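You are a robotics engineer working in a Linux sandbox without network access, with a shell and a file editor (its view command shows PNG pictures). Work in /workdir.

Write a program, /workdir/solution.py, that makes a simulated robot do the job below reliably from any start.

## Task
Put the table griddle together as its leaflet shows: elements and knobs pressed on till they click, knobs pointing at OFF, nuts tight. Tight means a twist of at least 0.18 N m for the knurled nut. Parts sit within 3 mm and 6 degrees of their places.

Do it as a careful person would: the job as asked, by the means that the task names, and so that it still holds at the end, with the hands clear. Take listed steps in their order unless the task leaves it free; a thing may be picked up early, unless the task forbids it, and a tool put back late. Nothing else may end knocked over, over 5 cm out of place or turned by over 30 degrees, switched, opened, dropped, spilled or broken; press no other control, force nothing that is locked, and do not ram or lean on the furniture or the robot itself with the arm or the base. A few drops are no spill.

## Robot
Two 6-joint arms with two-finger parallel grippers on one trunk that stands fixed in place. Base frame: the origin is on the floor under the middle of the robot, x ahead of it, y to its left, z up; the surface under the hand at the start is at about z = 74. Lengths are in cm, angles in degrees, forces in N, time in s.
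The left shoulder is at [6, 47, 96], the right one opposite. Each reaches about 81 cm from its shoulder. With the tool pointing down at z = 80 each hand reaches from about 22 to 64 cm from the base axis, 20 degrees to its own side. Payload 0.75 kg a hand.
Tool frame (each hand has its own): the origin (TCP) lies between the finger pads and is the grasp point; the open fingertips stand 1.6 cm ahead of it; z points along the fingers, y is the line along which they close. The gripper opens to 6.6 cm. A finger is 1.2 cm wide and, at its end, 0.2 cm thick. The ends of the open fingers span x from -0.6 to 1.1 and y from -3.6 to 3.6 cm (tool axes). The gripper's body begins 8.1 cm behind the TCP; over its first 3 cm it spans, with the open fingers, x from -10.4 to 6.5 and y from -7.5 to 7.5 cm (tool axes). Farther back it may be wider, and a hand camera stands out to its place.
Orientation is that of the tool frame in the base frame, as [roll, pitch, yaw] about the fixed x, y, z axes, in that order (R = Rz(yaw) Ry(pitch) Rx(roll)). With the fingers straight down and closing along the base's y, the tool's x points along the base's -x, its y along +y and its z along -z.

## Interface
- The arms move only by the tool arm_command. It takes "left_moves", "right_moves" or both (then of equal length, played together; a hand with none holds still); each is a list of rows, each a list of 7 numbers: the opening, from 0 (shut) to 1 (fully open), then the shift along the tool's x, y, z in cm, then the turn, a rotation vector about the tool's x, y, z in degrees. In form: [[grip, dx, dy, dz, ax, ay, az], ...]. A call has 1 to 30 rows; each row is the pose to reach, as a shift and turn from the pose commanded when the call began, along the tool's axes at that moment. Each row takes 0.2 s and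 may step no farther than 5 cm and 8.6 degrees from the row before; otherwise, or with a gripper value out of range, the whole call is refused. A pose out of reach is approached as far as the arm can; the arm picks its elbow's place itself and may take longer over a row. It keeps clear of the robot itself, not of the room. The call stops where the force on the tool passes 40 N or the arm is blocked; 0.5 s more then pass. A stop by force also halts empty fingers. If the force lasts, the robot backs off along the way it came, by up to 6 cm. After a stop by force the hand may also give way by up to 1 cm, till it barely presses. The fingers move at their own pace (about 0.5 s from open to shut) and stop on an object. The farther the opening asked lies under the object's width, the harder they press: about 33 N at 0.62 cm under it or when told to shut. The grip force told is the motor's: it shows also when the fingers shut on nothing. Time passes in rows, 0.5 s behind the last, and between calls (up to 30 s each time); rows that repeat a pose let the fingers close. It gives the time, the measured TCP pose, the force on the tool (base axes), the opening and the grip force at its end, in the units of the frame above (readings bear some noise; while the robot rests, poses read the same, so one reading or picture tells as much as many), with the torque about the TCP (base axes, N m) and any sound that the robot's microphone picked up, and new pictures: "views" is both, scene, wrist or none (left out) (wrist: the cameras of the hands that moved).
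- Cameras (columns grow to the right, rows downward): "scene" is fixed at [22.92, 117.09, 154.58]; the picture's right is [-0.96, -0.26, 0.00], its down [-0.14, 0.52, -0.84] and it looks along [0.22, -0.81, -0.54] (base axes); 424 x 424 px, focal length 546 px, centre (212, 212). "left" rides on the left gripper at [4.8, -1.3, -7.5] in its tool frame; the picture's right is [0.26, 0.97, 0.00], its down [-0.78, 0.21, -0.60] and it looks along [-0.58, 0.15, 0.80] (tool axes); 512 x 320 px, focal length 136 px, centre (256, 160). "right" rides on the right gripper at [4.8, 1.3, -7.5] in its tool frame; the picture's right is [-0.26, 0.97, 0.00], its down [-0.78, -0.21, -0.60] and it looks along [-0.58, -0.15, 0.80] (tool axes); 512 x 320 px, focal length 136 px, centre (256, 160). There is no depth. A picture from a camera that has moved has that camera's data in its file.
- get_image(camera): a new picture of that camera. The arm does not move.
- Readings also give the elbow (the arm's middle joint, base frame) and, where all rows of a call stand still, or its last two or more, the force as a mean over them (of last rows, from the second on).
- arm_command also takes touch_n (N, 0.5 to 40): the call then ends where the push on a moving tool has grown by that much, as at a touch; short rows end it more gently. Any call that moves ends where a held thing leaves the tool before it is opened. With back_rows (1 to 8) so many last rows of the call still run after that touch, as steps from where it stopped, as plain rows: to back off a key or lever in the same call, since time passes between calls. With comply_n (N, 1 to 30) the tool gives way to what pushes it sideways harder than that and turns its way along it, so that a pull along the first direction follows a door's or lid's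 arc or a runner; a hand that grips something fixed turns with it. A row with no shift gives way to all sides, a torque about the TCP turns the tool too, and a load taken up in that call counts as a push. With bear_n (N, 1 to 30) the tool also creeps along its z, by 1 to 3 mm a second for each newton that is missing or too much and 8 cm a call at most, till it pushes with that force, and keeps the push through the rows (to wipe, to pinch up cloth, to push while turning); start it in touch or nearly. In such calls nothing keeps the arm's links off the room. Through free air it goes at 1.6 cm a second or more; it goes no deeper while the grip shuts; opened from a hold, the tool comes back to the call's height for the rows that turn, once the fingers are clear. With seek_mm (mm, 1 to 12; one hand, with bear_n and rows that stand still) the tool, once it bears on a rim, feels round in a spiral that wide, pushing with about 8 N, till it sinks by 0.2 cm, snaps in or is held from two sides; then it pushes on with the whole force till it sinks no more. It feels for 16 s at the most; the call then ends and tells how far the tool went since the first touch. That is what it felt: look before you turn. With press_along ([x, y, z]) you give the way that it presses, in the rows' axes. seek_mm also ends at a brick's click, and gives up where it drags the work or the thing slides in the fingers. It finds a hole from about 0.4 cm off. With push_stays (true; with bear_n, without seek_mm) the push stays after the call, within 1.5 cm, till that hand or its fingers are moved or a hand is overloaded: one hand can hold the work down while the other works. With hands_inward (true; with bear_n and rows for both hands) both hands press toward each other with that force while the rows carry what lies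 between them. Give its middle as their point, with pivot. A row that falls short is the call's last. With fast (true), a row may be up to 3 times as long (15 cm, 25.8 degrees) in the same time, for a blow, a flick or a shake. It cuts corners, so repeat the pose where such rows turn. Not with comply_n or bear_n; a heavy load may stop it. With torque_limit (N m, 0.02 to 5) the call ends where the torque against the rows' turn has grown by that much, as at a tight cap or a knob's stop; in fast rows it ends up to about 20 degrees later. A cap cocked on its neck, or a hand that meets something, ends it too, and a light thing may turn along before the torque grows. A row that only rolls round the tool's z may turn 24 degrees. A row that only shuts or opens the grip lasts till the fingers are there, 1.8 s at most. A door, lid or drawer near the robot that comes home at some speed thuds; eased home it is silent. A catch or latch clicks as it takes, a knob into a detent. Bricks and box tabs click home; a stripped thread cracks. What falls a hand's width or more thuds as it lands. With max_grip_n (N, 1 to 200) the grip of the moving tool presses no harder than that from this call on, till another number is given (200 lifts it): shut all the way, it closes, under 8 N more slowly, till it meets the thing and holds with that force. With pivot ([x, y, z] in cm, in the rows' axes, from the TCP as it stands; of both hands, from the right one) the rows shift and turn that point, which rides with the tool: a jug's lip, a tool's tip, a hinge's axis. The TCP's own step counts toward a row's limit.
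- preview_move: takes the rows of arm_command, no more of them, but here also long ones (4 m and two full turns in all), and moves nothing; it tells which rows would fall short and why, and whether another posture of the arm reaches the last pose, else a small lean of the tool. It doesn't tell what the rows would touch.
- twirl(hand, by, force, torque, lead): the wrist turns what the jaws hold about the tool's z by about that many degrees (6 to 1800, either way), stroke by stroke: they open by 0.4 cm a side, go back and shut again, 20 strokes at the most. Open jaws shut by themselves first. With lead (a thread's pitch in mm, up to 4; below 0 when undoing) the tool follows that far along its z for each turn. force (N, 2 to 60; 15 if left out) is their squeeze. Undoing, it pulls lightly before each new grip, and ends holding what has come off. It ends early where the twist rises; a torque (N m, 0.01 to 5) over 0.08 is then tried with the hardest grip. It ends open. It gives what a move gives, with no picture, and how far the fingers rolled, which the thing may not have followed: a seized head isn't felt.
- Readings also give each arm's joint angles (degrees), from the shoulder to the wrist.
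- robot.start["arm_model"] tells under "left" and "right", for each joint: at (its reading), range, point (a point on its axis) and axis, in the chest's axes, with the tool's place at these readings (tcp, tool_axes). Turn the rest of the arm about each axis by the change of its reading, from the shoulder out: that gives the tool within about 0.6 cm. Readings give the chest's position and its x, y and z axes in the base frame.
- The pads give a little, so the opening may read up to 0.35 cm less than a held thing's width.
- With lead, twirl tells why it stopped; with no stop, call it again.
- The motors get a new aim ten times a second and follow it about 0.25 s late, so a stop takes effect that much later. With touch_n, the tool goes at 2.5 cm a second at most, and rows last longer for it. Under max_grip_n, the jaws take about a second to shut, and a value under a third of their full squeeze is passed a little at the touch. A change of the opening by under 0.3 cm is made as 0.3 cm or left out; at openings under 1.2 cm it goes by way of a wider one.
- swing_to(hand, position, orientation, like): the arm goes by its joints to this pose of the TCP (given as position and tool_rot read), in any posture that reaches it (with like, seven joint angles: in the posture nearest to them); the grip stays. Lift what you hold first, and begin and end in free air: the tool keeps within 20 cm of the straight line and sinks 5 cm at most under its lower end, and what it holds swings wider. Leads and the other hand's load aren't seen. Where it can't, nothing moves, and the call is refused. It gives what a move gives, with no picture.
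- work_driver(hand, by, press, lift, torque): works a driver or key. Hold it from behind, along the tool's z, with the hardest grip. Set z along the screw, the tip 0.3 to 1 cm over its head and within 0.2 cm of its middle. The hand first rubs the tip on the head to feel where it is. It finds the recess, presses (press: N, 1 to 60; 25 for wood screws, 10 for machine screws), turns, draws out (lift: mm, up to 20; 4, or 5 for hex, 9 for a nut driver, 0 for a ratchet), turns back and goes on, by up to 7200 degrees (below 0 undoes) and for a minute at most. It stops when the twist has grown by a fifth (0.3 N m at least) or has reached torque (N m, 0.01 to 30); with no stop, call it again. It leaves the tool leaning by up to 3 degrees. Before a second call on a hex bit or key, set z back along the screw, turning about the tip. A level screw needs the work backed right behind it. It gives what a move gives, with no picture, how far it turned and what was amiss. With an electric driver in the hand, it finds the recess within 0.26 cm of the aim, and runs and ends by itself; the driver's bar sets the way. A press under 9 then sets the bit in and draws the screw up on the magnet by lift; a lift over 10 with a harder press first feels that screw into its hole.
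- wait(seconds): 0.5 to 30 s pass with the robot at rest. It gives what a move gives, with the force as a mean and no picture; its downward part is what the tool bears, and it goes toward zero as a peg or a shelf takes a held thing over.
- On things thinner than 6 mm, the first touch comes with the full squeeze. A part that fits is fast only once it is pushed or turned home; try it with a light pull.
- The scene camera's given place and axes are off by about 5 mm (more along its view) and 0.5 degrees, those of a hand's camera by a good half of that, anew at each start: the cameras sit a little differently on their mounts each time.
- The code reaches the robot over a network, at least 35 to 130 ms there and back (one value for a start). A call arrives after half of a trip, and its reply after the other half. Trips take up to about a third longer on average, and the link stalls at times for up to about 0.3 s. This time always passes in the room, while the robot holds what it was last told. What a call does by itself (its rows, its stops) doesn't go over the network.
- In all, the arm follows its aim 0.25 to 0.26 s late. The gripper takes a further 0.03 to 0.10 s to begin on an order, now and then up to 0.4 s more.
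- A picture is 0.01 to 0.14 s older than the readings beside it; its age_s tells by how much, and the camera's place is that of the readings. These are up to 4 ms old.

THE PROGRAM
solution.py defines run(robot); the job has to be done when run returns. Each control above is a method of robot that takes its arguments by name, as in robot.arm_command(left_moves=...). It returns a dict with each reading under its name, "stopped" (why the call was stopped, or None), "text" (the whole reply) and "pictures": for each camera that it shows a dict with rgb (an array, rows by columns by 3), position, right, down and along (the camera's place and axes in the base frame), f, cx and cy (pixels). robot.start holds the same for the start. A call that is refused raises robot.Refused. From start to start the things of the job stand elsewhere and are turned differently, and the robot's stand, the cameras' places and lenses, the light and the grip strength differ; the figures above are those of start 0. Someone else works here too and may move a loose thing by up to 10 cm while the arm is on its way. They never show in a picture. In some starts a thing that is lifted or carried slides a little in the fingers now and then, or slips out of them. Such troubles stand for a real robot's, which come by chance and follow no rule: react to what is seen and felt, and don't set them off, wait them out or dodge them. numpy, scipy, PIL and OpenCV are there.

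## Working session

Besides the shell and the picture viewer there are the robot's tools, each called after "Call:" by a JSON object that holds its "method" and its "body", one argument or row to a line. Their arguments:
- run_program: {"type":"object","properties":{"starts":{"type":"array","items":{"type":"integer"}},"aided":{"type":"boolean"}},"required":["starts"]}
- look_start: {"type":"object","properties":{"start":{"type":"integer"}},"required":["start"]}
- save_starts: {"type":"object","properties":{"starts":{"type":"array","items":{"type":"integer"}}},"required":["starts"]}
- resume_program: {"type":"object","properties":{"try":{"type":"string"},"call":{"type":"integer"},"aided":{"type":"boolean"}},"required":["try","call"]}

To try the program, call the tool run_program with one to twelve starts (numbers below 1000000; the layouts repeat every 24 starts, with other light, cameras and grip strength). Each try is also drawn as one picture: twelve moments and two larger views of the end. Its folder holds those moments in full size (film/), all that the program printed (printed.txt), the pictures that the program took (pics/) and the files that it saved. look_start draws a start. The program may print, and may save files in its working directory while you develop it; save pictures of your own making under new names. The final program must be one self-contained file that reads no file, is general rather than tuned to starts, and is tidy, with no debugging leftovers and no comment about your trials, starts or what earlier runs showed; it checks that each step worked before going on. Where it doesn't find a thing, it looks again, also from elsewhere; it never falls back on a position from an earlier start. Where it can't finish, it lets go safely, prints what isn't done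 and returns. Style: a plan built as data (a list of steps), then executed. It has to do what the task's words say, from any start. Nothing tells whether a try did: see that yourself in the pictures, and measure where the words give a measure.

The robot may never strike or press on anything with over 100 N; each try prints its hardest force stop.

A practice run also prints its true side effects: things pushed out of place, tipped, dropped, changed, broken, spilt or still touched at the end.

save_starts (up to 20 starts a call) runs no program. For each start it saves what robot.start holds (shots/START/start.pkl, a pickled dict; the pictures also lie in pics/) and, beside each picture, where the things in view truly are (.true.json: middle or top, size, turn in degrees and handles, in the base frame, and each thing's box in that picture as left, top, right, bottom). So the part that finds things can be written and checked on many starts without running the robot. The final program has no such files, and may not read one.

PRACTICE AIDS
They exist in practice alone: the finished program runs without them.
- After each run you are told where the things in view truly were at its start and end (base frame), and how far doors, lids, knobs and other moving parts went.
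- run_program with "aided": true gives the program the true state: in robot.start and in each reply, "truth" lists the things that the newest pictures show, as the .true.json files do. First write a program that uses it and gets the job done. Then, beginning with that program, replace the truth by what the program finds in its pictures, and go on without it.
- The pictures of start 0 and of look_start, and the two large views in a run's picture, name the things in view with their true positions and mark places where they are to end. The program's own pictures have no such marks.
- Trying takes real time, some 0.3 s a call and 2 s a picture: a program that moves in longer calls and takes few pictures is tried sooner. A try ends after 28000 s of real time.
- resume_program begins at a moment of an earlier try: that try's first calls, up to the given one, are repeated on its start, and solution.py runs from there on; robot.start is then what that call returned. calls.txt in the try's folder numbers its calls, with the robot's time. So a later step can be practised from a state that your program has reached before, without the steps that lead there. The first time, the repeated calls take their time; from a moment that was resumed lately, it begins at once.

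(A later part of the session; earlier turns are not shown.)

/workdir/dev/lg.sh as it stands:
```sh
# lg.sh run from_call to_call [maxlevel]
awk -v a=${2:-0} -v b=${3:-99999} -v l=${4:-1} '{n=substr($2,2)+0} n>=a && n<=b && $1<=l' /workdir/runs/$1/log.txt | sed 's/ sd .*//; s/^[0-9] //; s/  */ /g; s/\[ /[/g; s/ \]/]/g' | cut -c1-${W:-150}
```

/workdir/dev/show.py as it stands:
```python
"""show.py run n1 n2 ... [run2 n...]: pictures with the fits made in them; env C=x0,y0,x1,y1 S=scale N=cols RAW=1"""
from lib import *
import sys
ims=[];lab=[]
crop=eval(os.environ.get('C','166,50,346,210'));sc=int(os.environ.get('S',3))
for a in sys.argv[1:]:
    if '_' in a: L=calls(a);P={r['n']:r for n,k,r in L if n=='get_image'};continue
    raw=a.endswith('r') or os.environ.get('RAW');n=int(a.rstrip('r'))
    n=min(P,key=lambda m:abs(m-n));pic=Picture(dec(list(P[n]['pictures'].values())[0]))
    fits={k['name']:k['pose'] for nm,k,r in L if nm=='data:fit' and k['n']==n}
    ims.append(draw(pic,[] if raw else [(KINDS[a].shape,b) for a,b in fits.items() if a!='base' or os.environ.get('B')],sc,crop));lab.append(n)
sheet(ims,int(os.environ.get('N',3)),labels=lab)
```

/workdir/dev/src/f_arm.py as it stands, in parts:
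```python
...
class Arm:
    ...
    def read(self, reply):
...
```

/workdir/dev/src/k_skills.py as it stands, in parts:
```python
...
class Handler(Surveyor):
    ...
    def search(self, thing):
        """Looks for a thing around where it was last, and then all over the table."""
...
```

View /workdir/v/a.png

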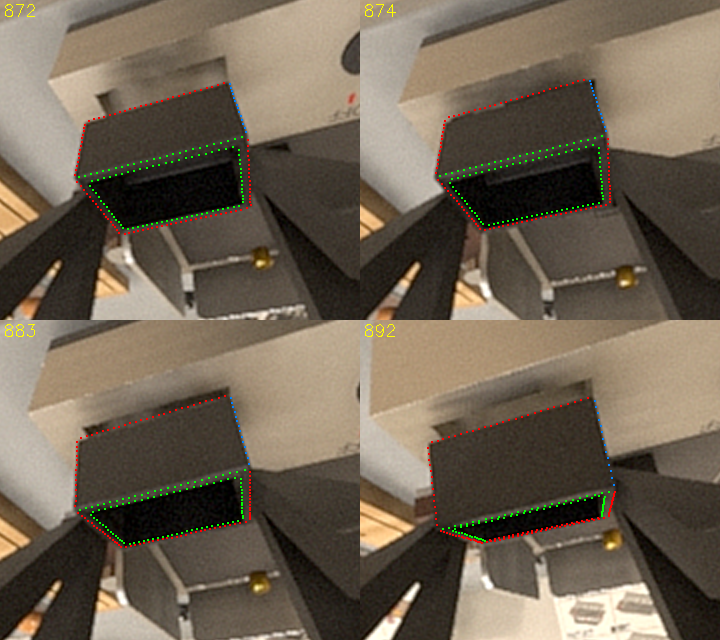

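```bash
cd /workdir/dev; W=170 sh lg.sh 046_start114 914 1000 2 | cut -c1-150; cat src/k_skills.py
```

```text
[914 1808s] measure base q 0.7 share 0.14 surprise 0.43 [-0.09 -0.12 0.07 -0.15 -0.03 0.05]
[914 1808s] CHECK grease cup seated 0.39 astray 0.52 share 1.0 [0.02 0.29 0.32] [-14.11 -0.14 -0.18] False
[914 1808s] TROUBLE the grease cup does not sit right
[924 1828s] candidates grease cup [(0.08, 47.2, -24.8), (0.05, 46.8, -26.3), (0.13, 39.2, -24.9), (0.2, 46.8, -24.9), (0.28, 55.6, -18.9), (0.2, 72.5,
[924 1828s] candidates grease cup [(0.07, 56.0, -33.5), (0.07, 31.4, -4.5), (0.21, 28.7, -34.5), (0.25, 72.3, -27.8), (0.27, 40.4, -25.2), (0.12, 45.4
[924 1828s] candidates grease cup [(0.07, 44.6, -24.1), (0.15, 42.0, -24.1), (0.24, 72.1, -27.6), (0.35, 26.2, -13.8), (0.07, 44.9, -30.8), (0.2, 34.7
[924 1828s] candidates grease cup [(0.23, 33.6, -19.1), (0.06, 30.4, -5.5), (0.38, 30.5, -18.9)]
[924 1828s] candidates grease cup [(0.41, 34.7, -18.7)]
[924 1828s] candidates grease cup [(0.46, 31.7, -19.7), (0.26, 31.3, 0.9), (0.3, 37.5, -21.2), (0.18, 37.9, 3.4), (0.1, 44.9, -4.1), (0.09, 45.2, 0.1)
[924 1828s] candidates grease cup [(0.32, 42.3, -24.8), (0.26, 33.2, -19.1), (0.4, 38.6, -24.2), (0.28, 30.8, 0.9), (0.23, 32.1, -3.4), (0.08, 37.7, 6
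[924 1828s] candidates grease cup [(0.21, 42.0, -26.1), (0.33, 38.4, -25.6), (0.43, 34.7, -19.0), (0.22, 44.9, -25.3), (0.1, 31.8, -7.1), (0.17, 47.3,
[924 1828s] candidates grease cup [(0.28, 41.6, -25.7), (0.11, 44.3, -24.4), (0.33, 31.4, -19.4), (0.18, 44.9, -25.2), (0.11, 31.6, -6.5), (0.22, 30.7
[924 1828s] candidates grease cup [(0.32, 41.2, -24.5), (0.4, 38.4, -24.3), (0.38, 33.5, -19.0), (0.37, 48.4, -18.7), (0.22, 31.8, -4.4), (0.3, 37.2, 
[924 1828s] candidates grease cup [(0.35, 40.8, -25.7), (0.39, 34.6, -19.0), (0.39, 38.0, -25.0), (0.14, 31.8, -9.0), (0.13, 45.0, 0.7), (0.11, 45.6, 
[924 1828s] candidates grease cup [(0.14, 43.8, -22.5), (0.27, 40.3, -25.2), (0.16, 40.5, -22.9), (0.06, 48.2, 9.0), (0.37, 36.6, -24.3), (0.51, 44.7,
[930 1853s] examine [(0.32, 46.9, -19.4, 82.4, 90), (0.26, 48.2, -18.9, 82.4, 59), (0.2, 49.4, -20.4, 80.1, 90), (0.19, 48.8, -19.9, 80.5, 87), (0.15,
[936 1869s] examine [(0.42, 33.4, -20.0, 78.7, 90), (0.48, 33.4, -19.3, 79.8, 89), (0.63, 32.7, -19.0, 80.1, 90), (0.51, 32.1, -19.1, 80.0, 146), (0.6
[936 1869s] FOUND grease cup [34.41 -18.97 80.11] 90.15 
[936 1869s] choose 0.05 [(inf, None), (18.5, 'right')]
[936 1869s] pick grease cup right [34.42 -18.97 80.1] lean 54.0 skew None opening 5.8 [63.59 17.48 129.4 -69.09 36.19 122.02]
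[938 1885s] measure grease cup q 0.45 share 0.63 surprise 2.12 [-0.02 -0.27 0.98 -0.04 -0.22 -0.06]
[938 1885s] TROUBLE the grease cup is not seen where it should be
[944 1895s] candidates grease cup [(0.21, 46.8, -24.9), (0.37, 54.4, -17.9), (0.2, 35.5, -40.1), (0.36, 46.5, -24.9), (0.13, 49.1, -41.0), (0.25, 30.2
[944 1895s] candidates grease cup [(0.2, 28.9, -35.1), (0.28, 30.3, -28.1), (0.3, 54.5, -30.7), (0.24, 35.5, -41.3), (0.47, 52.6, -18.4), (0.36, 67.2,
[944 1895s] candidates grease cup [(0.35, 83.4, -17.2), (0.2, 34.4, -36.6), (0.23, 43.8, -25.1), (0.11, 49.1, -42.5), (0.31, 33.2, -34.8), (0.16, 34.8
[944 1895s] candidates grease cup [(0.42, 33.1, -18.9), (0.16, 30.9, 4.3)]
[944 1895s] candidates grease cup [(0.7, 31.5, -19.2), (0.32, 31.4, 1.8)]
[944 1895s] candidates grease cup [(0.6, 31.7, -20.0), (0.22, 37.8, -20.2)]
[944 1895s] candidates grease cup [(0.39, 33.3, -19.1), (0.51, 42.8, -24.7), (0.5, 38.9, -24.2), (0.28, 46.6, -24.4), (0.02, 47.2, 7.2), (0.22, 29.7, 
[944 1895s] candidates grease cup [(0.68, 31.7, -19.1), (0.32, 47.1, -25.4)]
[944 1895s] candidates grease cup [(0.39, 31.5, -19.9), (0.44, 41.0, -24.0), (0.29, 45.0, -23.9), (0.24, 44.5, -24.9), (0.44, 37.5, -24.9), (0.19, 46.
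[944 1895s] candidates grease cup [(0.43, 32.5, -18.8), (0.48, 41.9, -24.3), (0.37, 48.6, -19.0), (0.12, 47.0, -1.9), (0.29, 31.6, -25.7), (0.19, 29.1
[944 1895s] candidates grease cup [(0.38, 31.6, -18.7), (0.22, 46.6, -25.1), (0.28, 50.1, 1.9), (0.43, 43.4, -24.3), (0.49, 41.4, -23.0), (0.47, 46.8,
[944 1895s] candidates grease cup [(0.49, 31.4, -19.9), (0.45, 45.0, -20.0), (0.33, 43.8, -25.1), (0.35, 36.9, -24.6), (0.19, 44.3, 1.0), (0.14, 44.6,
[950 1917s] examine [(0.38, 33.6, -19.5, 78.0, 90), (0.46, 32.6, -19.1, 79.9, 117), (0.59, 33.3, -19.0, 79.9, 90), (0.46, 32.6, -18.9, 80.1, 115), (0.
[950 1917s] FOUND grease cup [31.58 -18.98 79.94] 90.0 
[950 1917s] choose 0.05 [(inf, None), (21.2, 'right')]
[950 1917s] pick grease cup right [31.58 -18.99 80.1] lean 102.0 skew None opening 5.8 [50.54 19.09 116.77 -16.96 39.26 -117.19]
[952 1936s] measure grease cup q 0.68 share 0.59 surprise 1.12 [0.08 -0.12 -0.51 -0.01 -0.55 -0.]
[954 1939s] measure grease cup q 0.52 share 0.58 surprise 2.22 [0.03 -0.2 0.02 -0.05 -1.49 -0.03]
[960 1963s] gripped 5.11 of 5.2 [-0.01 0. 0.2 -0.02 0.05 -0.15]
[962 1965s] measure grease cup q 0.7 share 0.67 surprise 3.65 [-0.02 0.26 0.02 4.63 1.91 0.34]
[962 1965s] set down grease cup [43.02 -13.38 81.5] -99.42
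[965 1974s] SLID True 0.57 0.8 2.86 [0.36 -0.03 -0.08 -0.1 -8.43 -0.54] 
[965 1974s] measure grease cup q 0.8 share 0.67 surprise 2.86 [-0.11 0.69 0.31 11.65 2.69 -0.47]
[970 1980s] landed [0.13 -0.07 0.05]
[975 1985s] measure grease cup q 0.66 share 0.73 surprise 3.76 [0.06 -0.56 -0.43 1.45 0.38 -0.52]
[975 1985s] choose 0.05 [(2.7, 'right')]
[975 1985s] pick grease cup right [43.8 -13.52 81.5] lean 36.0 skew None opening 6.5 [63.63 35.29 106.36 -79.11 53.93 -47.1]
[978 1993s] measure grease cup q 0.56 share 0.85 surprise 1.64 [0.01 -0.09 0.39 0.56 -1.29 -0.06]
[980 1996s] measure grease cup q 0.46 share 0.71 surprise 1.88 [-0.01 -0.2 0.07 0.24 0.13 0.08]
[980 1996s] TROUBLE the grease cup is not seen where it should be
[989 2012s] candidates grease cup [(0.15, 64.6, 20.8), (0.04, 33.1, -24.8), (0.11, 68.3, 21.0), (0.27, 74.7, -9.2), (0.23, 53.6, -18.3), (0.13, 70.3, 
[989 2012s] candidates grease cup [(0.18, 58.4, -43.4), (0.18, 58.4, -38.6), (0.19, 35.6, -32.9), (0.28, 53.0, -43.5), (0.19, 46.3, 12.3), (0.06, 52.7
[989 2012s] candidates grease cup [(0.46, 79.8, -16.9), (0.29, 44.2, -34.3), (0.62, 83.3, -17.7)]
[989 2012s] candidates grease cup [(0.04, 34.6, -23.0), (0.05, 33.5, -16.3)]
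[989 2012s] candidates grease cup [(0.05, 30.7, -15.3), (0.05, 36.0, -22.5), (0.02, 32.3, -15.6)]
[989 2012s] candidates grease cup [(0.62, 42.4, -13.1), (0.17, 37.8, 2.8)]
[989 2012s] candidates grease cup [(0.58, 42.3, -13.3), (0.03, 31.8, -19.3)]
[989 2012s] candidates grease cup [(0.7, 43.6, -13.4), (0.04, 29.2, -20.2)]
[989 2012s] candidates grease cup [(0.2, 36.2, -23.3), (0.53, 42.8, -13.0), (0.6, 43.6, -13.0)]
[989 2012s] candidates grease cup [(0.55, 42.1, -13.3), (0.05, 30.2, -19.1), (0.12, 34.0, -22.8), (0.13, 37.3, 6.5), (0.34, 45.4, 4.4), (0.33, 48.0, -
[989 2012s] candidates grease cup [(0.66, 43.5, -13.8), (0.11, 30.0, -19.8)]
[989 2012s] candidates grease cup [(0.35, 35.8, -22.3), (0.2, 36.3, -18.0), (0.49, 42.9, -13.0), (0.14, 29.8, -15.8), (0.16, 34.1, -25.9), (0.49, 45.4
[995 2034s] examine [(0.62, 41.8, -13.4, 80.0, 90), (0.56, 42.0, -13.0, 78.7, 90), (0.6, 41.9, -13.0, 81.2, 90), (0.53, 42.0, -12.9, 79.0, 90), (0.5, 
[995 2034s] FOUND grease cup [43.62 -13.23 80.59] 90.12 
[995 2034s] choose 0.05 [(11.0, 'right'), (8.0, 'right')]
[995 2034s] pick grease cup right [43.64 -13.24 81.] lean 54.0 skew None opening 4.7 [57.96 31.95 100.58 -52.29 46.73 -74.3]
[997 2055s] measure grease cup q 0.57 share 0.7 surprise 1.69 [-0.17 0.67 0.13 1.31 0.32 0.02]
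[999 2057s] measure grease cup q 0.55 share 0.7 surprise 1.77 [-0.06 0.02 0.05 -0.5 0.49 0.17]
[1000 2063s] TROUBLE the hand does not get to its place
# --------------------------------------------------------------------------------------
# Handling the things.
# --------------------------------------------------------------------------------------

FINE = spread(0.15, 0.15, 0.12, 0.4, 0.4, 1.5)
ASTRAY = spread(0.4, 0.4, 0.3, 4, 4, 4)
LENGTHWISE = spread(1.5, 0, 0, 0, 0, 0)
PERCHED = LENGTHWISE + spread(0, 0.05, 0.4, 3, 2.5, 0.2)
IN_HAND = spread(0.1, 0.05, 0.08, 0.7, 1.8, 1.0)
SLID = spread(0.55, 0.06, 0.4, 1.0, 8, 1.2)
SWUNG = spread(0.06, 0.03, 0.06, 0.5, 7, 0.5)


class Handler(Surveyor):
    """Picks things up and sets them down."""

    def shows(self, picture, thing, doubt):
        """Whether a picture shows a thing near its pose; if so, the pose is updated from it."""
        fit = self.world.fit(picture, thing, doubt, thing.resting_pose)
        _pose, thing.pose = thing.pose, thing.resting_pose; logfit(self, picture, thing, doubt, fit); thing.pose = _pose  #D
        seen = fit.quality > (0.38 if thing.kind.bites and fit.surprise < 1.8 else thing.kind.sure - 0.08)
        if seen:
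            self.world.put(thing, picture.pose @ fit.pose)
        return seen

    def measure(self, picture, thing, doubt):
        if not self.shows(picture, thing, doubt):
            raise Missing(thing)

    def measure_load(self, arm, picture, knocked=False):
        """Updates how the thing in a hand lies between the fingers; it may have slid, or swung round in a knock."""
        thing, bite = arm.load, inverse(arm.gripped) @ shift(*BITE)
        if arm.width < EMPTY:
            raise Trouble(f"the {thing.name} slipped out of the fingers")
        thing.pose = arm.pose @ arm.gripped
        clamped = np.diag([1, 1, 1, 0.03, 1, 0.03]) if thing.kind.fixing == "slot" else 1
        near, far = (self.world.fit(picture, thing, moved_spread(bite, doubt * clamped)) for doubt in (IN_HAND, SLID))
        for angle in range(-30, 31, 15) if knocked else ():
            pose = thing.pose @ bite @ turn(y=angle) @ inverse(bite)
            far = max(far, self.world.fit(picture, thing, moved_spread(bite, SWUNG), pose), key=lambda fit: fit.quality)
        change = to_twist(inverse(near.pose @ bite) @ far.pose @ bite)
        slid = (far.quality > max(near.quality + (0.05 if knocked else 0.1), thing.kind.sure) and far.surprise < 3.8
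                and change @ np.linalg.solve(IN_HAND, change) > (4 if knocked else 9))
        if far.quality > near.quality + 0.07 - 0.04 * knocked: note(1, "SLID", slid, near.quality, far.quality, far.surprise, change, "knocked" * knocked)  #D
        fit = far if slid else near
        logfit(self, picture, thing, moved_spread(bite, SLID if slid else IN_HAND), fit)  #D
        if fit.quality > thing.kind.sure - 0.12 and fit.surprise < 3.8:
            arm.held = inverse(arm.pose) @ picture.pose @ fit.pose
        if slid:
            arm.gripped = arm.held

    def absent(self, pictures, point, radius):
        """The loose things near a point that the pictures should show, but don't."""
        found = []
        for thing in self.world.things:
            if (thing.posture is not None and thing.kind.bites and "guard" not in thing.name
                    and norm((thing.pose[:3, 3] - point)[:2]) < radius):
                fits = [self.world.fit(picture, thing, ROUGH) for picture in pictures]
                note(2, "roll call", thing.name, [(round(f.quality, 2), round(float(f.share), 2), round(norm(f.pose[:3, 3]))) for f in fits])  #D
                if max(fit.share for fit in fits) > 0.7 and max(fit.quality for fit in fits) < 0.33:
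                    found.append(thing)
        return found

    def draw_out(self, arm):
        """Takes the fingers, and what they hold, sideways out from under the base's bracket."""
        points = [finger_points(arm.width)] + ([carry(arm.held, arm.load.kind.shape.samples[:, :3])] if arm.load else [])
        way = self.world.way_out(carry(arm.pose, np.vstack(points)))
        if way.any():
            note(0, "WAY OUT", way)  #D
            arm.move(shift(*way + 0.5 * unit(way)) @ raised(arm.pose, 0.4), speed=3)

    def pick(self, thing, arm, grip):
        """Grips a thing from above, or along the fingers where it lies under a bracket, and lifts it."""
        note(0, "pick", thing.name, arm.hand, thing.pose[:3, 3], "lean", 180 - tilt_of(grip.pose), "skew", grip.unskewed and to_twist(inverse(grip.unskewed.pose) @ grip.pose)[3:], "opening", grip.opening, arm.joints_at(thing.pose @ grip.pose))  #D
        wide, axis = max(grip.opening, 4.5), (thing.pose @ grip.pose)[:3, 2]
        up = axis / axis[2] if self.world.way_out(thing.points).any() else UP
        clear = min(self.lift_needed(arm, thing.pose @ grip.pose, wide, 0.6), np.inf if up is UP else 5.5)
        self.travel(arm, shift(*(clear + 3) * up) @ thing.pose @ grip.pose, wide)
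        self.measure(arm.picture(), thing, ASTRAY if thing.posture is None and thing.kind.fixing != "slot" else ROUGH)
        arm.mishaps.append(thing.pose @ grip.pose)
        if arm.margin(thing.pose @ grip.pose) < 0:
            raise Trouble(f"the {thing.name} is out of this grip's reach")
        arm.approach(shift(*clear * up) @ thing.pose @ grip.pose)
        self.measure(arm.picture(), thing, FINE)
        arm.opening = grip.opening
        arm.arrive(thing.pose @ grip.pose, max(clear - 0.4, 0), up)
        arm.grip(0)
        note(1, "gripped", arm.width, "of", grip.width, to_twist(inverse(arm.pose) @ thing.pose @ grip.pose))  #D
        if arm.width < EMPTY:
            self.world.phantoms.append(Thing(thing.name, thing.pose))
        if not -0.27 < arm.width - grip.width < (0.9 if grip.unskewed else 0.45) or arm.width < EMPTY:
            raise Trouble(f"the fingers missed the {thing.name}")
        astray = to_twist(inverse(arm.pose) @ thing.pose @ grip.pose) * (1, 0, 1, 0, 1, 0)
        taken = grip if arm.width > grip.width + 0.15 else grip.square()
        arm.held = arm.gripped = from_twist(astray) @ inverse(taken.pose)
        arm.load, arm.origin, arm.clicked = thing, arm.pose @ arm.held if up is UP else None, False
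        if thing.home is None:
            thing.home = thing.resting_pose
        thing.seat = thing.posture = None
        if up is not UP:
            self.draw_out(arm)
        arm.move(raised(arm.pose, 2.5), speed=4)
        self.measure_load(arm, arm.picture())
        arm.mishaps.pop()

    def let_go(self, arm, slack=1.2):
        """Stops pushing, opens the fingers and lifts them clear."""
        if arm.load:
            arm.load.pose = arm.pose @ arm.held
        arm.relax()
        arm.grip(arm.width + slack)
        arm.load = None
        arm.move(raised(arm.pose, self.lift_needed(arm, arm.pose, arm.opening, 1.5)), speed=6)

    def set_down(self, arm, pose):
        thing = arm.load
        note(0, "set down", thing.name, pose[:3, 3], yaw_of(pose))  #D
        self.travel(arm, raised(pose, 3.5) @ inverse(arm.held))
        picture = arm.picture()
        self.measure_load(arm, picture)
        for other in self.absent([picture], pose[:3, 3], 13) if pose is not arm.origin else ():
            raise Missing(other)
        arm.land(pose @ inverse(arm.held), arm.held[:3, 3])
        note(1, "landed", (arm.pose @ arm.held - pose)[:3, 3])  #D
        if (arm.pose @ arm.held - pose)[2, 3] > 0.7:
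            arm.mishaps.append(arm.pose)
            if pose is arm.origin:
                arm.origin = None
            raise Occupied(pose[:3, 3])
        self.let_go(arm)
        posture = thing.kind.postures()[thing.lie]
        thing.posture = raised(posture, pose[2, 3] - posture[2, 3] - TABLE)
        arm.grip(OPEN)
        self.measure(arm.picture(), thing, FINE * 4)

    def empty_hands(self):
        """Sets down what the hands hold, where it came from if that can be, and lifts them clear."""
        for arm in self.arms:
            if arm.load:
                arm.grip(0)
            if arm.load and arm.width > EMPTY:
                arm.move(raised(arm.pose, 3), speed=4)
                self.world.settle()
                relief = self.world.relief(arm.load)
                spots = list(free_spots(self.world, arm.load, relief, arm.load.kind.postures()[arm.load.lie]))
                if (arm.origin is not None and tilt_of(arm.origin) < 5
                        and not self.world.base.covers(arm.origin[:3, 3], 0)):
                    spots = [arm.origin]
                costs = grip_costs(arm, spots, [Grip(inverse(arm.held), arm.width)], relief)[:, 0]
                costs += [0.05 * norm((spot - arm.pose)[:3, 3]) for spot in spots]
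                self.set_down(arm, spots[costs.argmin()])
            elif arm.load or self.lift_needed(arm, arm.pose, arm.width, 1.0):
                self.draw_out(arm)
                self.let_go(arm)

    def examine(self, guesses):
        """Looks from nearby at some guesses for one spot, as they are and at a slant; returns the best."""
        looks, results = self.close_looks(max(guesses, key=lambda guess: guess.middle[2])), []
        for guess in guesses:
            slanted = Thing(guess.name, guess.pose, posture=None)
            results.append((self.world.judge(looks, guess), guess))
            results.append((self.world.judge_slanted(looks, slanted) - 0.06, slanted))
        note(1, "examine", [(round(float(q), 2), *t.middle.round(1).tolist(), round(tilt_of(t.pose))) for q, t in results])  #D
        for p in looks: keep("fit", n=p.n, name=guesses[0].name, pose=inverse(p.pose) @ max(results, key=lambda r: r[0])[1].pose)  #D
        return max(results, key=lambda result: result[0])

    def search(self, thing):
        """Looks for a thing around where it was last, and then all over the table."""
        world, point, pictures = self.world, np.r_[thing.pose[:2, 3], TABLE], []
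        near, far = self.nearest_first(point)
        on_base = world.base.covers(point, 8) and thing.kind.bites and "plate" not in thing.name
        levels = (0, FLOOR, BRACKET, DECK) if on_base else (0,)
        postures = [raised(posture, level) for level in levels for posture in thing.kind.postures()]
        world.things.remove(thing)
        try:
            for arm, roll in ((None, 0), (near, None), (far, None), (near, 70), (far, 70)):
                views = self.sweep(arm, roll) if arm else [
                    self.view(near, point + max(levels) / 2 * UP, 24, *angles) for angles in ((-50,), (0, 36), (50,))]
                pictures += world.mark_backdrop([picture for picture in views if picture], thing)
                view = TopView(pictures)
                found = [entry for posture in postures if pictures
                         for entry in world.candidates(view, thing.name, 1, posture, True)]
                guesses = [guess for quality, guess in sorted(found, key=lambda entry: -entry[0]) if quality > 0.28]
                for _ in range(3):
                    nearby = [guess for guess in guesses if norm((guess.middle - guesses[0].middle)[:2]) < 3]
                    guesses = [guess for guess in guesses if guess not in nearby]
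                    quality, best = self.examine(nearby) if nearby else (0, None)
                    if quality > thing.kind.sure and world.is_borne(best) and not any(
                            norm(twin.middle - best.middle) < 1.2 for twin in world.named(thing.name)):
                        thing.pose, thing.posture = best.pose, best.posture
                        note(0, "FOUND", thing.name, thing.pose[:3, 3], tilt_of(thing.pose), "slanted" if thing.posture is None else "")  #D
                        return
            raise Impasse(f"the {thing.name} was not found again")
        finally:
            world.things.append(thing)

    def take_aim(self, thing, strokes, yaws, lean):
        """Brings a hand over the easiest of some strokes at a thing; returns the arm and its tool's poses."""
        relief, options = self.world.relief(thing), []
        grips = Kind(None, bites=[(0, 0, 0, yaw, 0, 0) for yaw in yaws], lean=lean).grips()
        for arm, (cost, poses) in itertools.product(self.arms, strokes):
            costs = grip_costs(arm, poses[[0, -1]], grips, relief, True).sum(axis=0) + [grip.cost for grip in grips]
            options.append((cost + costs.min(), arm, poses @ grips[costs.argmin()].pose))
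        cost, arm, poses = min(options, key=lambda option: option[0])
        note(0, "STROKE", thing.name, cost, arm.hand, poses[0, :3, 3], poses[-1, :3, 3], 180 - tilt_of(poses[0]))  #D
        if np.isinf(cost):
            raise Impasse(f"the {thing.name} lies so that the fingers don't get at it")
        back = inverse(thing.pose)
        self.travel(arm, raised(poses[0], 4), 4.5)
        self.measure(arm.picture(), thing, ROUGH)
        arm.opening = 0
        return arm, thing.pose @ back @ poses

    def tip_over(self, thing):
        """Rolls a thing over the edge it stands on, with a fingertip pressed on its top."""
        bearing, arcs = np.arctan2(*thing.pose[1::-1, 2]) / RAD, []
        for way in range(0, 360, 45 if tilt_of(thing.pose) > 135 else 180):
            frame = flat_pose(*thing.middle[:2], 0, bearing + way)
            x, _, z = carry(inverse(frame), thing.points).T
            edge, top = np.array([x.max(), 0, z.min()]), np.array([x[z > z.max() - 0.3].max() - 0.3, 0, z.max()])
            arcs.append((3 * (way != 180), frame @ [shift(*edge + carry(turn(y=angle), top - edge))
                                                    for angle in range(0, 66, 5)]))
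        arm, arc = self.take_aim(thing, arcs, [90], 30)
        ways = (arc - arc[0])[:, :3, 3]
        arm.land(arc[0], BITE)
        arm.bear(3)
        arm.play([arm.aim + arm.steps(BITE, way) + arm.lean(3 * unit(ways[-1] * LEVEL)) for way in ways])
        arm.move(shift(*ways[-1] * LEVEL / 2) @ raised(arm.pose, 4), speed=6)

    def shove(self, thing):
        """Pushes a thing with the shut fingers, so that it turns or slides to where a grip gets at it."""
        relief, points, strokes, results = self.world.surroundings(thing), thing.points, [], []
        for angle, length in itertools.product(range(0, 360, 20), (2, 3.5)):
            frame = flat_pose(*thing.middle[:2], points[:, 2].min() + 0.4, angle)
            x, y, _ = carry(inverse(frame), points).T
            for lever in (0, y.min() + 0.9, y.max() - 0.9) if np.ptp(y) > 4.5 else (0,):
                rear, ahead = x[np.abs(y - lever) < 1.2].min(), length / (1 + lever ** 2 / np.mean(x * x + y * y))
                strokes.append(frame @ [shift(rear - 1.2, lever), shift(rear - 0.4 + length, lever)])
                swing = turn(z=-lever * ahead / np.mean(x * x + y * y) / RAD)
                results.append(frame @ shift(ahead) @ swing @ inverse(frame))
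        results = np.array(results)
        costs = easiest_grips(self.arms, self.world, thing, results @ thing.pose)
        costs[relief.depth(results, points, 0) > relief.depth(np.eye(4), points, 0) + 0.3] = np.inf
        arm, (start, end) = self.take_aim(thing, list(zip(costs, strokes)), range(0, 180, 20), 54)
        arm.approach(start, clear=np.ptp(points[:, 2]))
        arm.move(end, speed=2)
        arm.move(start, raised(start, 4), speed=6)

    def find_again(self, thing):
        """Finds out where a thing is now, and brings it to lie so that it can be gripped."""
        world = self.world
        if thing is world.base:
            world.put(thing, self.find_base(thing.pose[:3, 3]))
            for picture in self.overview(thing.pose[:3, 3]):
                self.measure(picture, thing, ROUGH * 4)
        elif thing.posture is None and world.base.covers(thing.pose[:3, 3], 1):
            if world.judge_slanted(self.close_looks(thing), thing) < thing.kind.sure + 0.04:
                self.search(thing)
            else: note(0, "FOUND at once", thing.name, thing.pose[:3, 3], tilt_of(thing.pose))  #D
        elif "guard" in thing.name:
            rack = world.named("rack")[0]
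            before = inverse(rack.pose)
            self.search(rack)
            for picture in filter(None, [self.side_view(self.nearest_first(rack.middle)[0], rack, 10)]):
                self.shows(picture, rack, ROUGH + LENGTHWISE)
            for other in world.things:
                if "guard" in other.name and other.seat is None:
                    other.pose, other.posture = rack.pose @ before @ other.pose, shift(z=RACK_FLOOR)
        else:
            self.search(thing)
        for _ in range(5):
            world.settle()
            if thing.lie and not thing.kind.grips(posture=thing.lie):
                remedy = self.tip_over
            elif (thing.kind.bites and "guard" not in thing.name
                  and np.isinf(easiest_grips(self.arms, world, thing, [thing.pose])[0])):
                remedy = self.shove
            else:
                return
            with suppress(Missing):
                remedy(thing)
            self.search(thing)

    def review(self, point):
        """Looks over the things around a point, and finds those again that have been moved."""
        for thing in self.absent(self.overview(point), point, 32):
            self.find_again(thing)

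    def persist(self, action, choose):
        """Repeats an action on what is chosen for it, until it reports that it is done."""
        doubtful, occupied = [], []
        for _ in range(12):
            try:
                while doubtful:
                    self.empty_hands()
                    self.find_again(doubtful[-1])
                    doubtful.pop()
                while occupied:
                    self.review(occupied.pop())
                self.world.settle()
                thing, choice = choose()
                doubtful = [thing]
                if action(thing, choice):
                    return
                doubtful = []
            except Impasse:
                raise
            except Trouble as trouble:
                note(0, "TROUBLE", trouble)  #D
                print("Trying again:", trouble)
                if isinstance(trouble, Missing) and trouble.thing not in doubtful:
                    doubtful.append(trouble.thing)
                if isinstance(trouble, Askew):
                    doubtful = []
                if isinstance(trouble, Occupied):
                    occupied = [trouble.point]
        raise Impasse("it did not work in several tries")

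    def choose(self, things, goal):
        """Of some things, the one to take to a goal, and how. Bulky ones near the robot go first."""
        things = [thing for thing in things if thing.posture is None] or things
        options = [(thing, goal.from_poses([thing.pose], self.world.surroundings(thing))[0]) for thing in things]
        least = min([costs[0] for _, costs in goal.options.values()], default=np.inf)
        if min(choice.cost for _, choice in options) > least + HOP_COST and "guard" not in things[0].name:
            options += [(thing, choose_hop(self.arms, self.world, thing, goal)) for thing in things]
        note(1, "choose", least, [(round(float(c.cost), 1), c.arm and c.arm.hand) for _, c in options])  #D
        thing, choice = min(options, key=lambda pair: pair[1].cost + 0.03 * pair[0].kind.bulk * pair[0].pose[0, 3])
        if not choice.arm or not goal.options:
            raise Impasse(f"no grip takes the {thing.name} to its place")
        return thing, choice

    def hop(self, thing, choice):
        self.pick(thing, choice.arm, choice.grip)
        self.set_down(choice.arm, choice.spot)
        return True

    def bring(self, things, make_goal, finish):
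        """Takes one of some things to a goal, by way of other spots where it must."""
        def action(thing, choice):
            if choice.spot is not None:
                return not self.hop(thing, choice)
            self.pick(thing, choice.arm, choice.grip)
            goal = make_goal()
            twin = grip_costs(choice.arm, goal.poses, [choice.grip], goal.relief, True).argmin()
            choice.arm.mishaps.append(goal.poses[twin] @ choice.grip.pose)
            finish(choice.arm, turn(z=thing.kind.yaws()[twin]))
            choice.arm.mishaps.pop()
            return True
        self.persist(action, lambda: self.choose(things, make_goal()))
```

```bash
cd /workdir/dev; S=2 N=3 python show.py 046_start114 908 910 912 914 938 952
```

```text
(no output)
```

View /workdir/v/a.png

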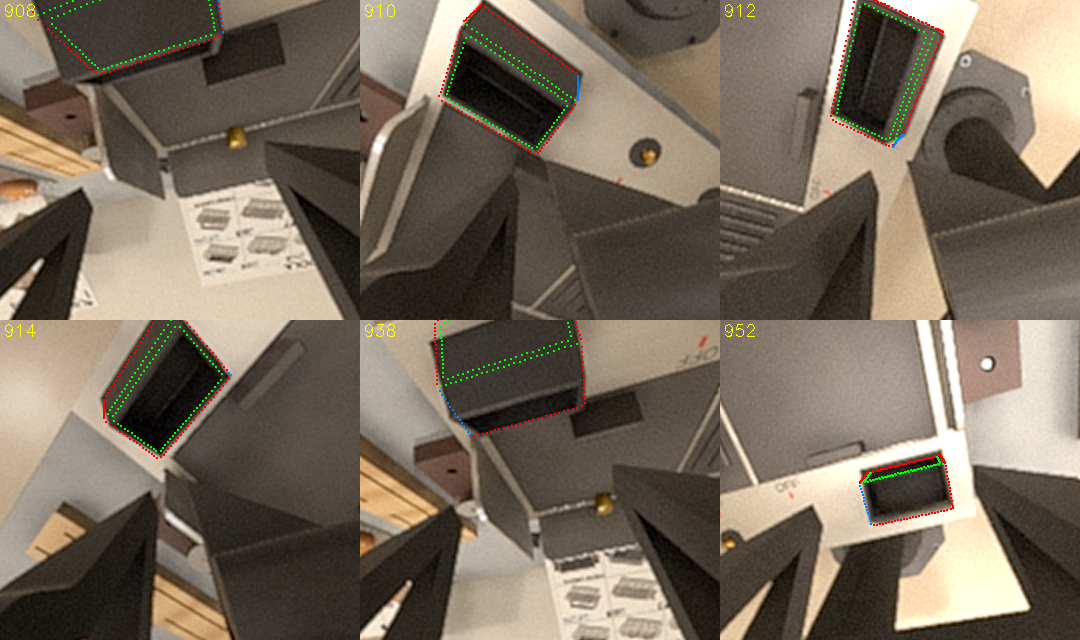

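```bash
cd /workdir/dev; cat > st1.py <<'EOF'
import glob,re,sys,collections
import numpy as np
lat=collections.defaultdict(list); forces=collections.defaultdict(list)
for d in sorted(glob.glob('../runs/0[34][0-9]_start*')):
    if int(d[8:11])<int(sys.argv[1]): continue
    try: L=open(d+'/log.txt').read().splitlines()
    except: continue
    kind=None; prev=''
    for i,l in enumerate(L):
        m=re.search(r'\] pick (.*?) (left|right) ',l)
        if m: kind=m.group(1)
        if '] sink ' in l and '] sink' not in L[i+1]:
            v=[float(x) for x in re.search(r'sink \S+ \[(.*?)\]',l).group(1).split()]
            lat[kind].append((round(np.hypot(v[0],v[1]),2),d[8:]))
        if '] peck ' in l:
            m=re.search(r' F \[(.*?)\]',prev)
            s=float(re.search(r'sunk (\S+)',l).group(1))
            if m and s<0.45: forces[kind].append((float(m.group(1).split()[2]),s,d[8:]))
        if 'SLID' in l and 'knocked' in l:
            print(d[8:],kind,re.sub(r' +',' ',l[2:])[:110])
        prev=l
for k,v in lat.items():
    v.sort(); print(k,len(v),np.percentile([x[0] for x in v],[50,90]).round(2),v[-4:])
for k,v in forces.items():
    print(k,len(v),np.percentile([x[0] for x in v],[10,50,90]).round(1))
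print([(f,s,d[-3:]) for f,s,d in forces['grease cup'] if s>0.27 or f>18])
EOF
python st1.py 38
```

```text
043_start102 knurled nut [674 1235s] SLID False 0.74 0.77 1.11 [-0.12 -0.03 0.19 -0.3 -4.5 0.02] knocked
043_start104 lock pin [544 994s] SLID True 0.67 0.77 1.18 [-0.09 -0.01 0.15 -0.39 -0.2 0.81] knocked
043_start104 lock pin [547 1002s] SLID True 0.7 0.78 0.89 [ 0.02 0. -0.01 0.59 8.76 -1.32] knocked
043_start104 lock pin [549 1005s] SLID False 0.65 0.71 0.61 [ 0.01 0. -0.02 -0.14 -2.25 0.45] knocked
043_start110 knob [976 1896s] SLID True 0.72 0.77 1.48 [-0.08 0.03 0.24 0.41 2.44 -0.71] knocked
046_start114 grease cup [877 1722s] SLID False 0.51 0.54 1.29 [-0.13 0.04 0.1 0.47 5.38 -0.78] knocked
046_start114 grease cup [883 1738s] SLID True 0.49 0.59 1.69 [-0.1 0.01 -0.04 -0.65 5.92 -0.66] knocked
046_start114 grease cup [887 1746s] SLID False 0.62 0.66 1.12 [-0.02 0.01 -0.05 -0.63 2.69 -0.52] knocked
046_start114 grease cup [892 1760s] SLID True 0.47 0.73 2.89 [-0.29 0.01 -0.07 0.05 10.58 -0.57] knocked
046_start114 grease cup [901 1782s] SLID False 0.6 0.85 4.39 [-0.25 0. -0.03 -0.53 8.87 -0.23] knocked
046_start119 lock pin [436 800s] SLID False 0.64 0.69 0.72 [ 0.06 0.01 -0.11 -0.36 -1.78 0.05] knocked
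046_start119 lock pin [441 815s] SLID False 0.72 0.75 0.78 [ 0.05 0.01 -0.1 -0.31 -1.36 0.03] knocked
ceramic rest 106 [0.08 0.14] [(np.float64(0.18), '041_start94'), (np.float64(0.18), '043_start106'), (np.float64(0.21), '040_start97'), (np.float64(0.27), '039_start91')]
ribbed plate 52 [0.09 0.2 ] [(np.float64(0.22), '040_start99'), (np.float64(0.24), '040_start97'), (np.float64(0.25), '046_start123'), (np.float64(0.51), '043_start107')]
flat plate 49 [0.14 0.19] [(np.float64(0.21), '043_start101'), (np.float64(0.22), '046_start117'), (np.float64(0.23), '040_start93'), (np.float64(0.29), '040_start90')]
lock pin 95 [0.1  0.17] [(np.float64(0.21), '046_start124'), (np.float64(0.33), '039_start87'), (np.float64(0.36), '040_start90'), (np.float64(0.42), '040_start90')]
side handle 90 [0.09 0.15] [(np.float64(0.18), '038_start77'), (np.float64(0.19), '039_start84'), (np.float64(0.2), '038_start76'), (np.float64(0.21), '040_start93')]
grease cup 46 [0.1  0.26] [(np.float64(0.35), '040_start92'), (np.float64(0.55), '040_start95'), (np.float64(0.55), '046_start114'), (np.float64(0.58), '040_start94')]
flat plate 93 [4.4 6.8 9.6]
lock pin 36 [ 5.4  9.4 13.2]
ribbed plate 86 [ 8.6 12.8 16.2]
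side handle 14 [15.4 18.5 19.1]
knurled nut 29 [10.6 13.7 17.5]
knob 44 [ 7.2 12.  19.8]
grease cup 78 [ 7.1 13.8 19.1]
heating element 39 [ 6.8 12.4 17. ]
ceramic rest 30 [ 5.4  9.1 11.7]
[(12.1, 0.42, 't81'), (12.5, 0.43, 't81'), (13.2, 0.36, 't81'), (13.0, 0.41, 't81'), (12.0, 0.31, 't81'), (13.1, 0.37, 't81'), (14.7, 0.3, 't84'), (15.9, 0.42, 't92'), (20.4, 0.16, 't94'), (21.5, 0.06, 't95'), (5.5, 0.29, 't97'), (6.5, 0.28, 't97'), (18.6, 0.21, '105'), (18.5, 0.2, '105'), (19.3, 0.18, '108'), (21.9, 0.14, '108'), (18.3, 0.13, '108'), (18.3, 0.17, '108'), (19.0, 0.15, '108'), (21.8, 0.16, '113'), (19.4, 0.44, '114'), (18.4, 0.28, '114'), (14.4, 0.28, '114'), (13.9, 0.42, '114'), (13.7, 0.4, '114'), (18.5, 0.25, '114'), (13.4, 0.41, '114'), (18.7, 0.23, '114'), (18.8, 0.21, '114'), (20.6, 0.21, '114'), (16.4, 0.31, '114'), (18.9, 0.26, '118'), (21.9, 0.28, '124')]
```

```bash
cd /workdir/dev; cat src/f_arm.py; sed -n 112,135p src/c_parts.py
```

```text
# --------------------------------------------------------------------------------------
# The arms. Poses are where the tool truly is; aims are the joint angles it is told.
# --------------------------------------------------------------------------------------

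ROW_CM, ROW_DEGREES, ROW_ROLL, ROWS_PER_CALL = 4.8, 8.3, 23.0, 30
ROLL = np.eye(6)[5]
STIFFNESS = np.array([105.0, 460.0, 395.0, 135.0, 240.0, 18.0])  # N cm for each degree
WAIST_STRAIN = 6.7  # the waist's motor gives out a little beyond this many degrees

# Friction leaves each joint about this far from its aim after it moved up or down its range.
# The arm's weight adds a sag that grows as it reaches out.
LAGS = np.array([(-0.13, 0.08, 0.13, -0.12, -0.3, -0.13), (0.13, 1.6, 0.6, 0.17, 0.08, 0.13)])
SAG = np.array([0.0, 0.6, 0.34, 0.0, 0.0, 0.0])
RUN_UP = np.array([0.3, 0.0, 0.6, 0.4, 0.3, 0.4])


class Trouble(Exception):
    """A step did not work out as planned."""


class Missing(Trouble):
    """A thing is not seen where it was."""

    def __init__(self, thing):
        super().__init__(f"the {thing.name} is not seen where it should be")
        self.thing = thing


class Askew(Trouble):
    """A thing sits askew on its seat, and it is known how."""


class Occupied(Trouble):
    """Something lies at a spot that seemed to be free."""

    def __init__(self, point):
        super().__init__("something lies at the spot that was chosen")
        self.point = point


class Impasse(Trouble):
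    """Trying again would not help."""


class Arm:
    def __init__(self, robot, hand):
        self.robot, self.hand = robot, hand
        self.side = 1 if hand == "left" else -1
        self.friction = LAGS.copy()
        self.mishaps = []
        self.opening = OPEN
        self.load = self.held = self.gripped = self.origin = None
        self.clicked = False
        self.read(robot.start)
        self.aim, self.aim_known = self.joints, False
        picture = Picture(robot.start["pictures"][hand])
        self.known = Calibration(hand, inverse(tool_pose(hand, self.joints)) @ picture.pose)

    def read(self, reply):
        pose = shift(*reply[self.hand + "_position"])
        pose[:3, :3] = Rotation.from_euler("xyz", reply[self.hand + "_tool_rot"], True).as_matrix()
        self.joints = joints_for(self.hand, pose)
        self.width = reply[self.hand + "_grip_width"]
        for sound in re.findall(r"\b(?:snap|click|pop)\b", reply["text"]):
            self.clicked = sound != "pop"
        self.force = np.array(reply[self.hand + "_contact_force"])

    @property
    def pose(self):
        return tool_pose(self.hand, self.joints + self.known.offsets)

    @property
    def lags(self):
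        return self.lags_at(self.joints)

    def lags_at(self, joints):
        return self.friction + SAG * max(joints[1] / 60, 0) ** 3

    def joints_at(self, poses):
        return joints_for(self.hand, poses) - self.known.offsets

    def margin(self, poses):
        return joint_margin(self.joints_at(poses))

    def picture(self, masked=True):
        picture = Picture(self.robot.get_image(camera=self.hand)["pictures"][self.hand])
        picture.hand, picture.joints = self.hand, self.joints
        picture.pose = self.known.camera(self.joints)
        if masked:
            picture.covered = finger_mask(picture, self.known.mount, self.width)
        picture.n = self.robot._n  #D
        return picture

    def lose_aim(self):
        """Rows count from the last aim. After a stop, that is only known roughly."""
        self.aim = np.clip(self.joints - self.lags.mean(axis=0), JOINT_LOW, JOINT_HIGH)
        self.aim_known = False

    def fix_aim(self):
        """In free air, sets the aim anew."""
        if not self.aim_known:
            pose = tool_pose(self.hand, self.aim)
            like = np.insert(self.aim * (-self.side, 1, 1, -self.side, 1, -self.side), 2, 0)
            angles = Rotation.from_matrix(pose[:3, :3]).as_euler("xyz", degrees=True)
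            try:
                self.read(self.robot.swing_to(hand=self.hand, position=pose[:3, 3].tolist(),
                                              orientation=angles.tolist(), like=like.tolist()))
            except self.robot.Refused:
                return
            self.aim_known = True

    def line(self, start, end, speed):
        """Joint readings, a row apart, that take the tool straight from one to another."""
        first, last = tool_pose(self.hand, start), tool_pose(self.hand, end)
        swing = norm((jacobian(self.hand, (start + end) / 2) @ (end - start))[3:])
        rows = int(max(norm((last - first)[:3, 3]) / (0.2 * speed), swing / 7.5)) + 1
        steps = np.r_[0.4, np.ones(rows - 1), 0.5, 0.15] if rows > 2 else np.ones(rows)
        path = []
        for part in np.cumsum(steps) / steps.sum():
            between = start + part * (end - start)
            pose = tool_pose(self.hand, between)
            pose[:3, 3] = (first + part * (last - first))[:3, 3]
            joints = between + wrap(joints_for(self.hand, pose) - between)
            path.append(np.clip(joints, JOINT_LOW, JOINT_HIGH))
        return path

    def aims_for(self, path, least=0.02):
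        """The aims that draw the joints along a path in spite of their friction."""
        aims, aim, reached = [], self.aim, self.joints
        for joints in path:
            moves = np.abs(joints - reached) > least
            aim = np.where(moves, joints - np.where(joints > reached, *self.lags_at(joints)), aim)
            reached = np.where(moves, joints, reached)
            aims.append(aim)
        return aims

    def track(self, *poses, speed=20.0):
        """The aims that go straight from pose to pose through free air."""
        path = [self.joints]
        for pose in poses:
            path += self.line(path[-1], self.joints_at(pose), speed)
        return self.aims_for(path[1:] + path[-1:])

    def move(self, *poses, speed=20.0, opening=None):
        self.play(self.track(*poses, speed=speed), opening)

    def glide(self, poses, speed):
        """Goes along closely spaced poses, speeding up and slowing down gently."""
        poses = np.array([self.pose, *poses])
        steps = [to_twist(inverse(a) @ b) for a, b in zip(poses, poses[1:])]
        rows = np.cumsum([0] + [max(norm(step[:3]) / (0.2 * speed), norm(step[3:]) / 7, 1e-6) for step in steps])
        paces = np.r_[0.25, 0.5, 0.75, np.ones(max(int(rows[-1]) - 2, 0)), 0.75, 0.5, 0.25, 0]
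        times = np.cumsum(paces) / paces.sum() * rows[-1]
        self.play(self.aims_for(np.array([np.interp(times, rows, joint) for joint in self.joints_at(poses).T]).T))

    def play(self, aims, opening=None):
        if opening is not None:
            self.opening = opening
        play_together({self: aims})

    def grip(self, opening):
        self.play([self.aim] * 2, opening)

    def slopes(self, point):
        """How a point of the tool shifts, and the tool turns, for one degree of each joint."""
        slopes = adjoint(shift(*-point)) @ jacobian(self.hand, self.joints + self.known.offsets)
        return np.kron(np.eye(2), self.pose[:3, :3]) @ slopes

    def error(self, pose, point):
        """The shift of a point of the tool, and the turn, that would take it to a pose."""
        now = self.pose
        return np.r_[carry(pose, point) - carry(now, point), to_twist(pose @ inverse(now))[3:]]

    def strain(self, force, point=BITE):
        """How far the aims must lie beyond the joints to put a force on a point of the tool."""
        return self.slopes(point)[:3].T @ force / RAD / STIFFNESS

    def lean(self, force):
        """The strain for a sideways force. The wrist is given more, against its friction."""
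        return self.strain(force) * (1, 1, 1, 1, 3, 1)

    def steps(self, point, way):
        """The joint steps that shift a point of the tool a short way while the elbow rests."""
        slopes = self.slopes(point) * np.c_[[1, 1, 1, 0.02, 0.02, 0.1]] * (1, 1, 0, 1, 1, 1)
        return np.linalg.pinv(slopes, 1e-5)[:, :3] @ way

    def approach(self, pose, point=BITE, clear=0.0, beyond=0.0, up=UP):
        """Comes down on a pose precisely: every joint takes a run-up and slows down.

        Over the last clear cm the way is straight, against up. Beyond is for feeling what lies there.
        """
        goal, down = self.joints_at(pose), self.steps(point, -up)
        ways = np.where(down < -0.02, -1, 1)
        path = [self.joints - down * max(clear + 0.6 + self.error(pose, point)[2], 0)]
        for left in (1, 1, 0.65, 0.4, 0.2, 0.07, 0):
            path.append(goal - down * (clear + 0.7 * left) - ways * RUN_UP * left)
        for left in np.linspace(1, 0, int(np.ceil((clear + beyond) / 0.22)) + 1)[1:]:
            path.append(goal + down * (beyond - (clear + beyond) * left ** 1.4))
        self.play(self.aims_for(path, 1e-6))
        if not beyond:
            slot = (ways < 0) * 1, range(6)
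            self.friction[slot] += 0.3 * np.clip(self.joints - self.aim - self.lags[slot], -0.3, 0.3)
        note(3, "approach", self.error(pose, point), "lag", self.joints - self.aim, "F", self.force)  #D

    def arrive(self, pose, clear, up=UP):
        """Approaches a pose, and again if the first time leaves the fingers off their place."""
        drift = np.zeros(3)
        for _ in range(3):
            self.approach(shift(*drift) @ pose, clear=clear, up=up)
            error = self.error(pose, BITE)[:3]
            if norm(error) > 1.0:
                raise Trouble("the hand does not get to its place")
            if norm(error * (0.5, 0.5, 1)) < 0.17:
                return
            drift += 0.4 * error

    def land(self, pose, point):
        """Comes down short of a pose, and goes on in small steps until something bears the tool."""
        self.approach(raised(pose, 0.35), point, 0.3, 0.05)
        start = self.error(pose, point)[2]
        for way in np.arange(0.1, 1.2, 0.1):
            self.ramp(self.steps(point, -0.1 * UP), 1)
            note(3, "land", way, self.error(pose, point)[2] - start, self.force)  #D
            if self.error(pose, point)[2] - start < way - 0.13:
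                return

    def ramp(self, steps, rows, **options):
        """Moves the aims on by some steps, evenly."""
        play_together({self: np.linspace(self.aim, self.aim + steps, rows + 1)[1:]}, **options)

    def relax(self):
        """Stops pushing."""
        self.ramp(self.joints - self.lags.mean(axis=0) - self.aim, 2)

    def bear(self, force, point=BITE):
        """Presses down with about this force on what the tool touches."""
        strain = self.strain(-force * UP, point)
        self.ramp(self.joints + strain - np.where(strain > 0, *self.lags) - self.aim, 4)

    def sway(self, force):
        """Leans to all sides in turn, and twists a little to and fro."""
        angles = np.arange(12) * np.pi / 3
        self.play([self.aim + self.lean(force * np.array([np.cos(angle), np.sin(angle), 0]))
                   + ROLL * 0.7 * force * np.sin(angle / 2) for angle in angles] + [self.aim])

    def rub(self, force):
        """Leans one way and then the other in a light touch, and presses down at each end."""
        self.bear(2)
        strokes = ((0.5, 0), (1, 0), (1, 0), (1, 0), (1, 4), (1, 8), (1, 8), (0.5, 2), (0, 0))
        self.play([self.aim + self.lean(side * part * force) + self.strain(-down * UP)
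                   for side in (1, -1) for part, down in strokes])


def play_together(tracks, **options):
    """Sends aims for one arm or both. Rows too long for one step are split."""
    arms, rows = list(tracks), [np.array([arm.aim for arm in tracks])]
    for row in range(max(map(len, tracks.values()))):
        ahead = [np.clip([track[min(row, len(track) - 1)] for track in tracks.values()],
                         JOINT_LOW - 0.6, JOINT_HIGH + 0.6)]
        while ahead:
            steps = [to_twist(inverse(tool_pose(arm.hand, old)) @ tool_pose(arm.hand, new))
                     for arm, old, new in zip(arms, rows[-1], ahead[-1])]
            if all(norm(step[:3]) < ROW_CM and norm(step[3:]) < (ROW_DEGREES if norm(step[:5]) > 1e-6 else ROW_ROLL)
                   for step in steps):
                rows.append(ahead.pop())
            else:
                ahead.append((rows[-1] + ahead[-1]) / 2)
    for first in range(1, len(rows), ROWS_PER_CALL):
        batch, moves = np.array(rows[first:first + ROWS_PER_CALL]), {}
        for arm, aims in zip(arms, np.swapaxes(batch, 0, 1)):
            back, grip = inverse(tool_pose(arm.hand, arm.aim)), min(arm.opening / OPEN, 1.0)
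            moves[arm.hand + "_moves"] = [
                np.r_[grip, to_twist(back @ tool_pose(arm.hand, aim))].tolist() for aim in aims]
        reply = arms[0].robot.arm_command(**moves, **options)
        for arm, aim in zip(arms, batch[-1]):
            arm.read(reply)
            arm.aim = aim
            if reply["stopped"] or f"{arm.hand} hand out of reach" in reply["text"]:
                arm.lose_aim()
        # A call also ends where open fingers come off a thing that both have touched; that does no harm.
        came_off = re.search(r"row (\d+).*left the tool", reply["stopped"] or "")
        if came_off and all(arm.opening for arm in arms):
            left = rows[first + int(came_off[1]):] or rows[-1:]
            return play_together(dict(zip(arms, np.swapaxes(left, 0, 1))), **options)
        if reply["stopped"]:
            raise Trouble(f"the arm stopped ({reply['stopped']})")
        shape.line(*(ends * (1, 1, 0)))
        for x in (-half, half):
            shape.line((x, side * 0.135, 0.3), (x, side * 0.135, 5.4))
    return shape


def cup_shape():
    shape = slab_shape(2.6, 1.7, 2.8, DARK, step=0.2)
    shape.rect(-2.34, 2.34, -1.44, 1.44, 2.8)
    return shape


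def knob_shape():
    """The pointer lies along y."""
    shape = Shape(DARK, 0.2)
    shape.cylinder(0, 0, 1.7, 0, 0.9, foot=1)
    shape.box(-0.45, 0.45, -1.565, 1.565, 0.9, 2.33)
    shape.rect(-0.157, 0.157, 0.27, 1.47, 2.4, BRIGHT, 2)
    return shape


RACK_FLOOR = 0.6
RACK_SLOTS = (("long guard", 0.0, 1.6), ("short guard", -7.7, -1.6), ("short guard", 7.7, -1.6))
```

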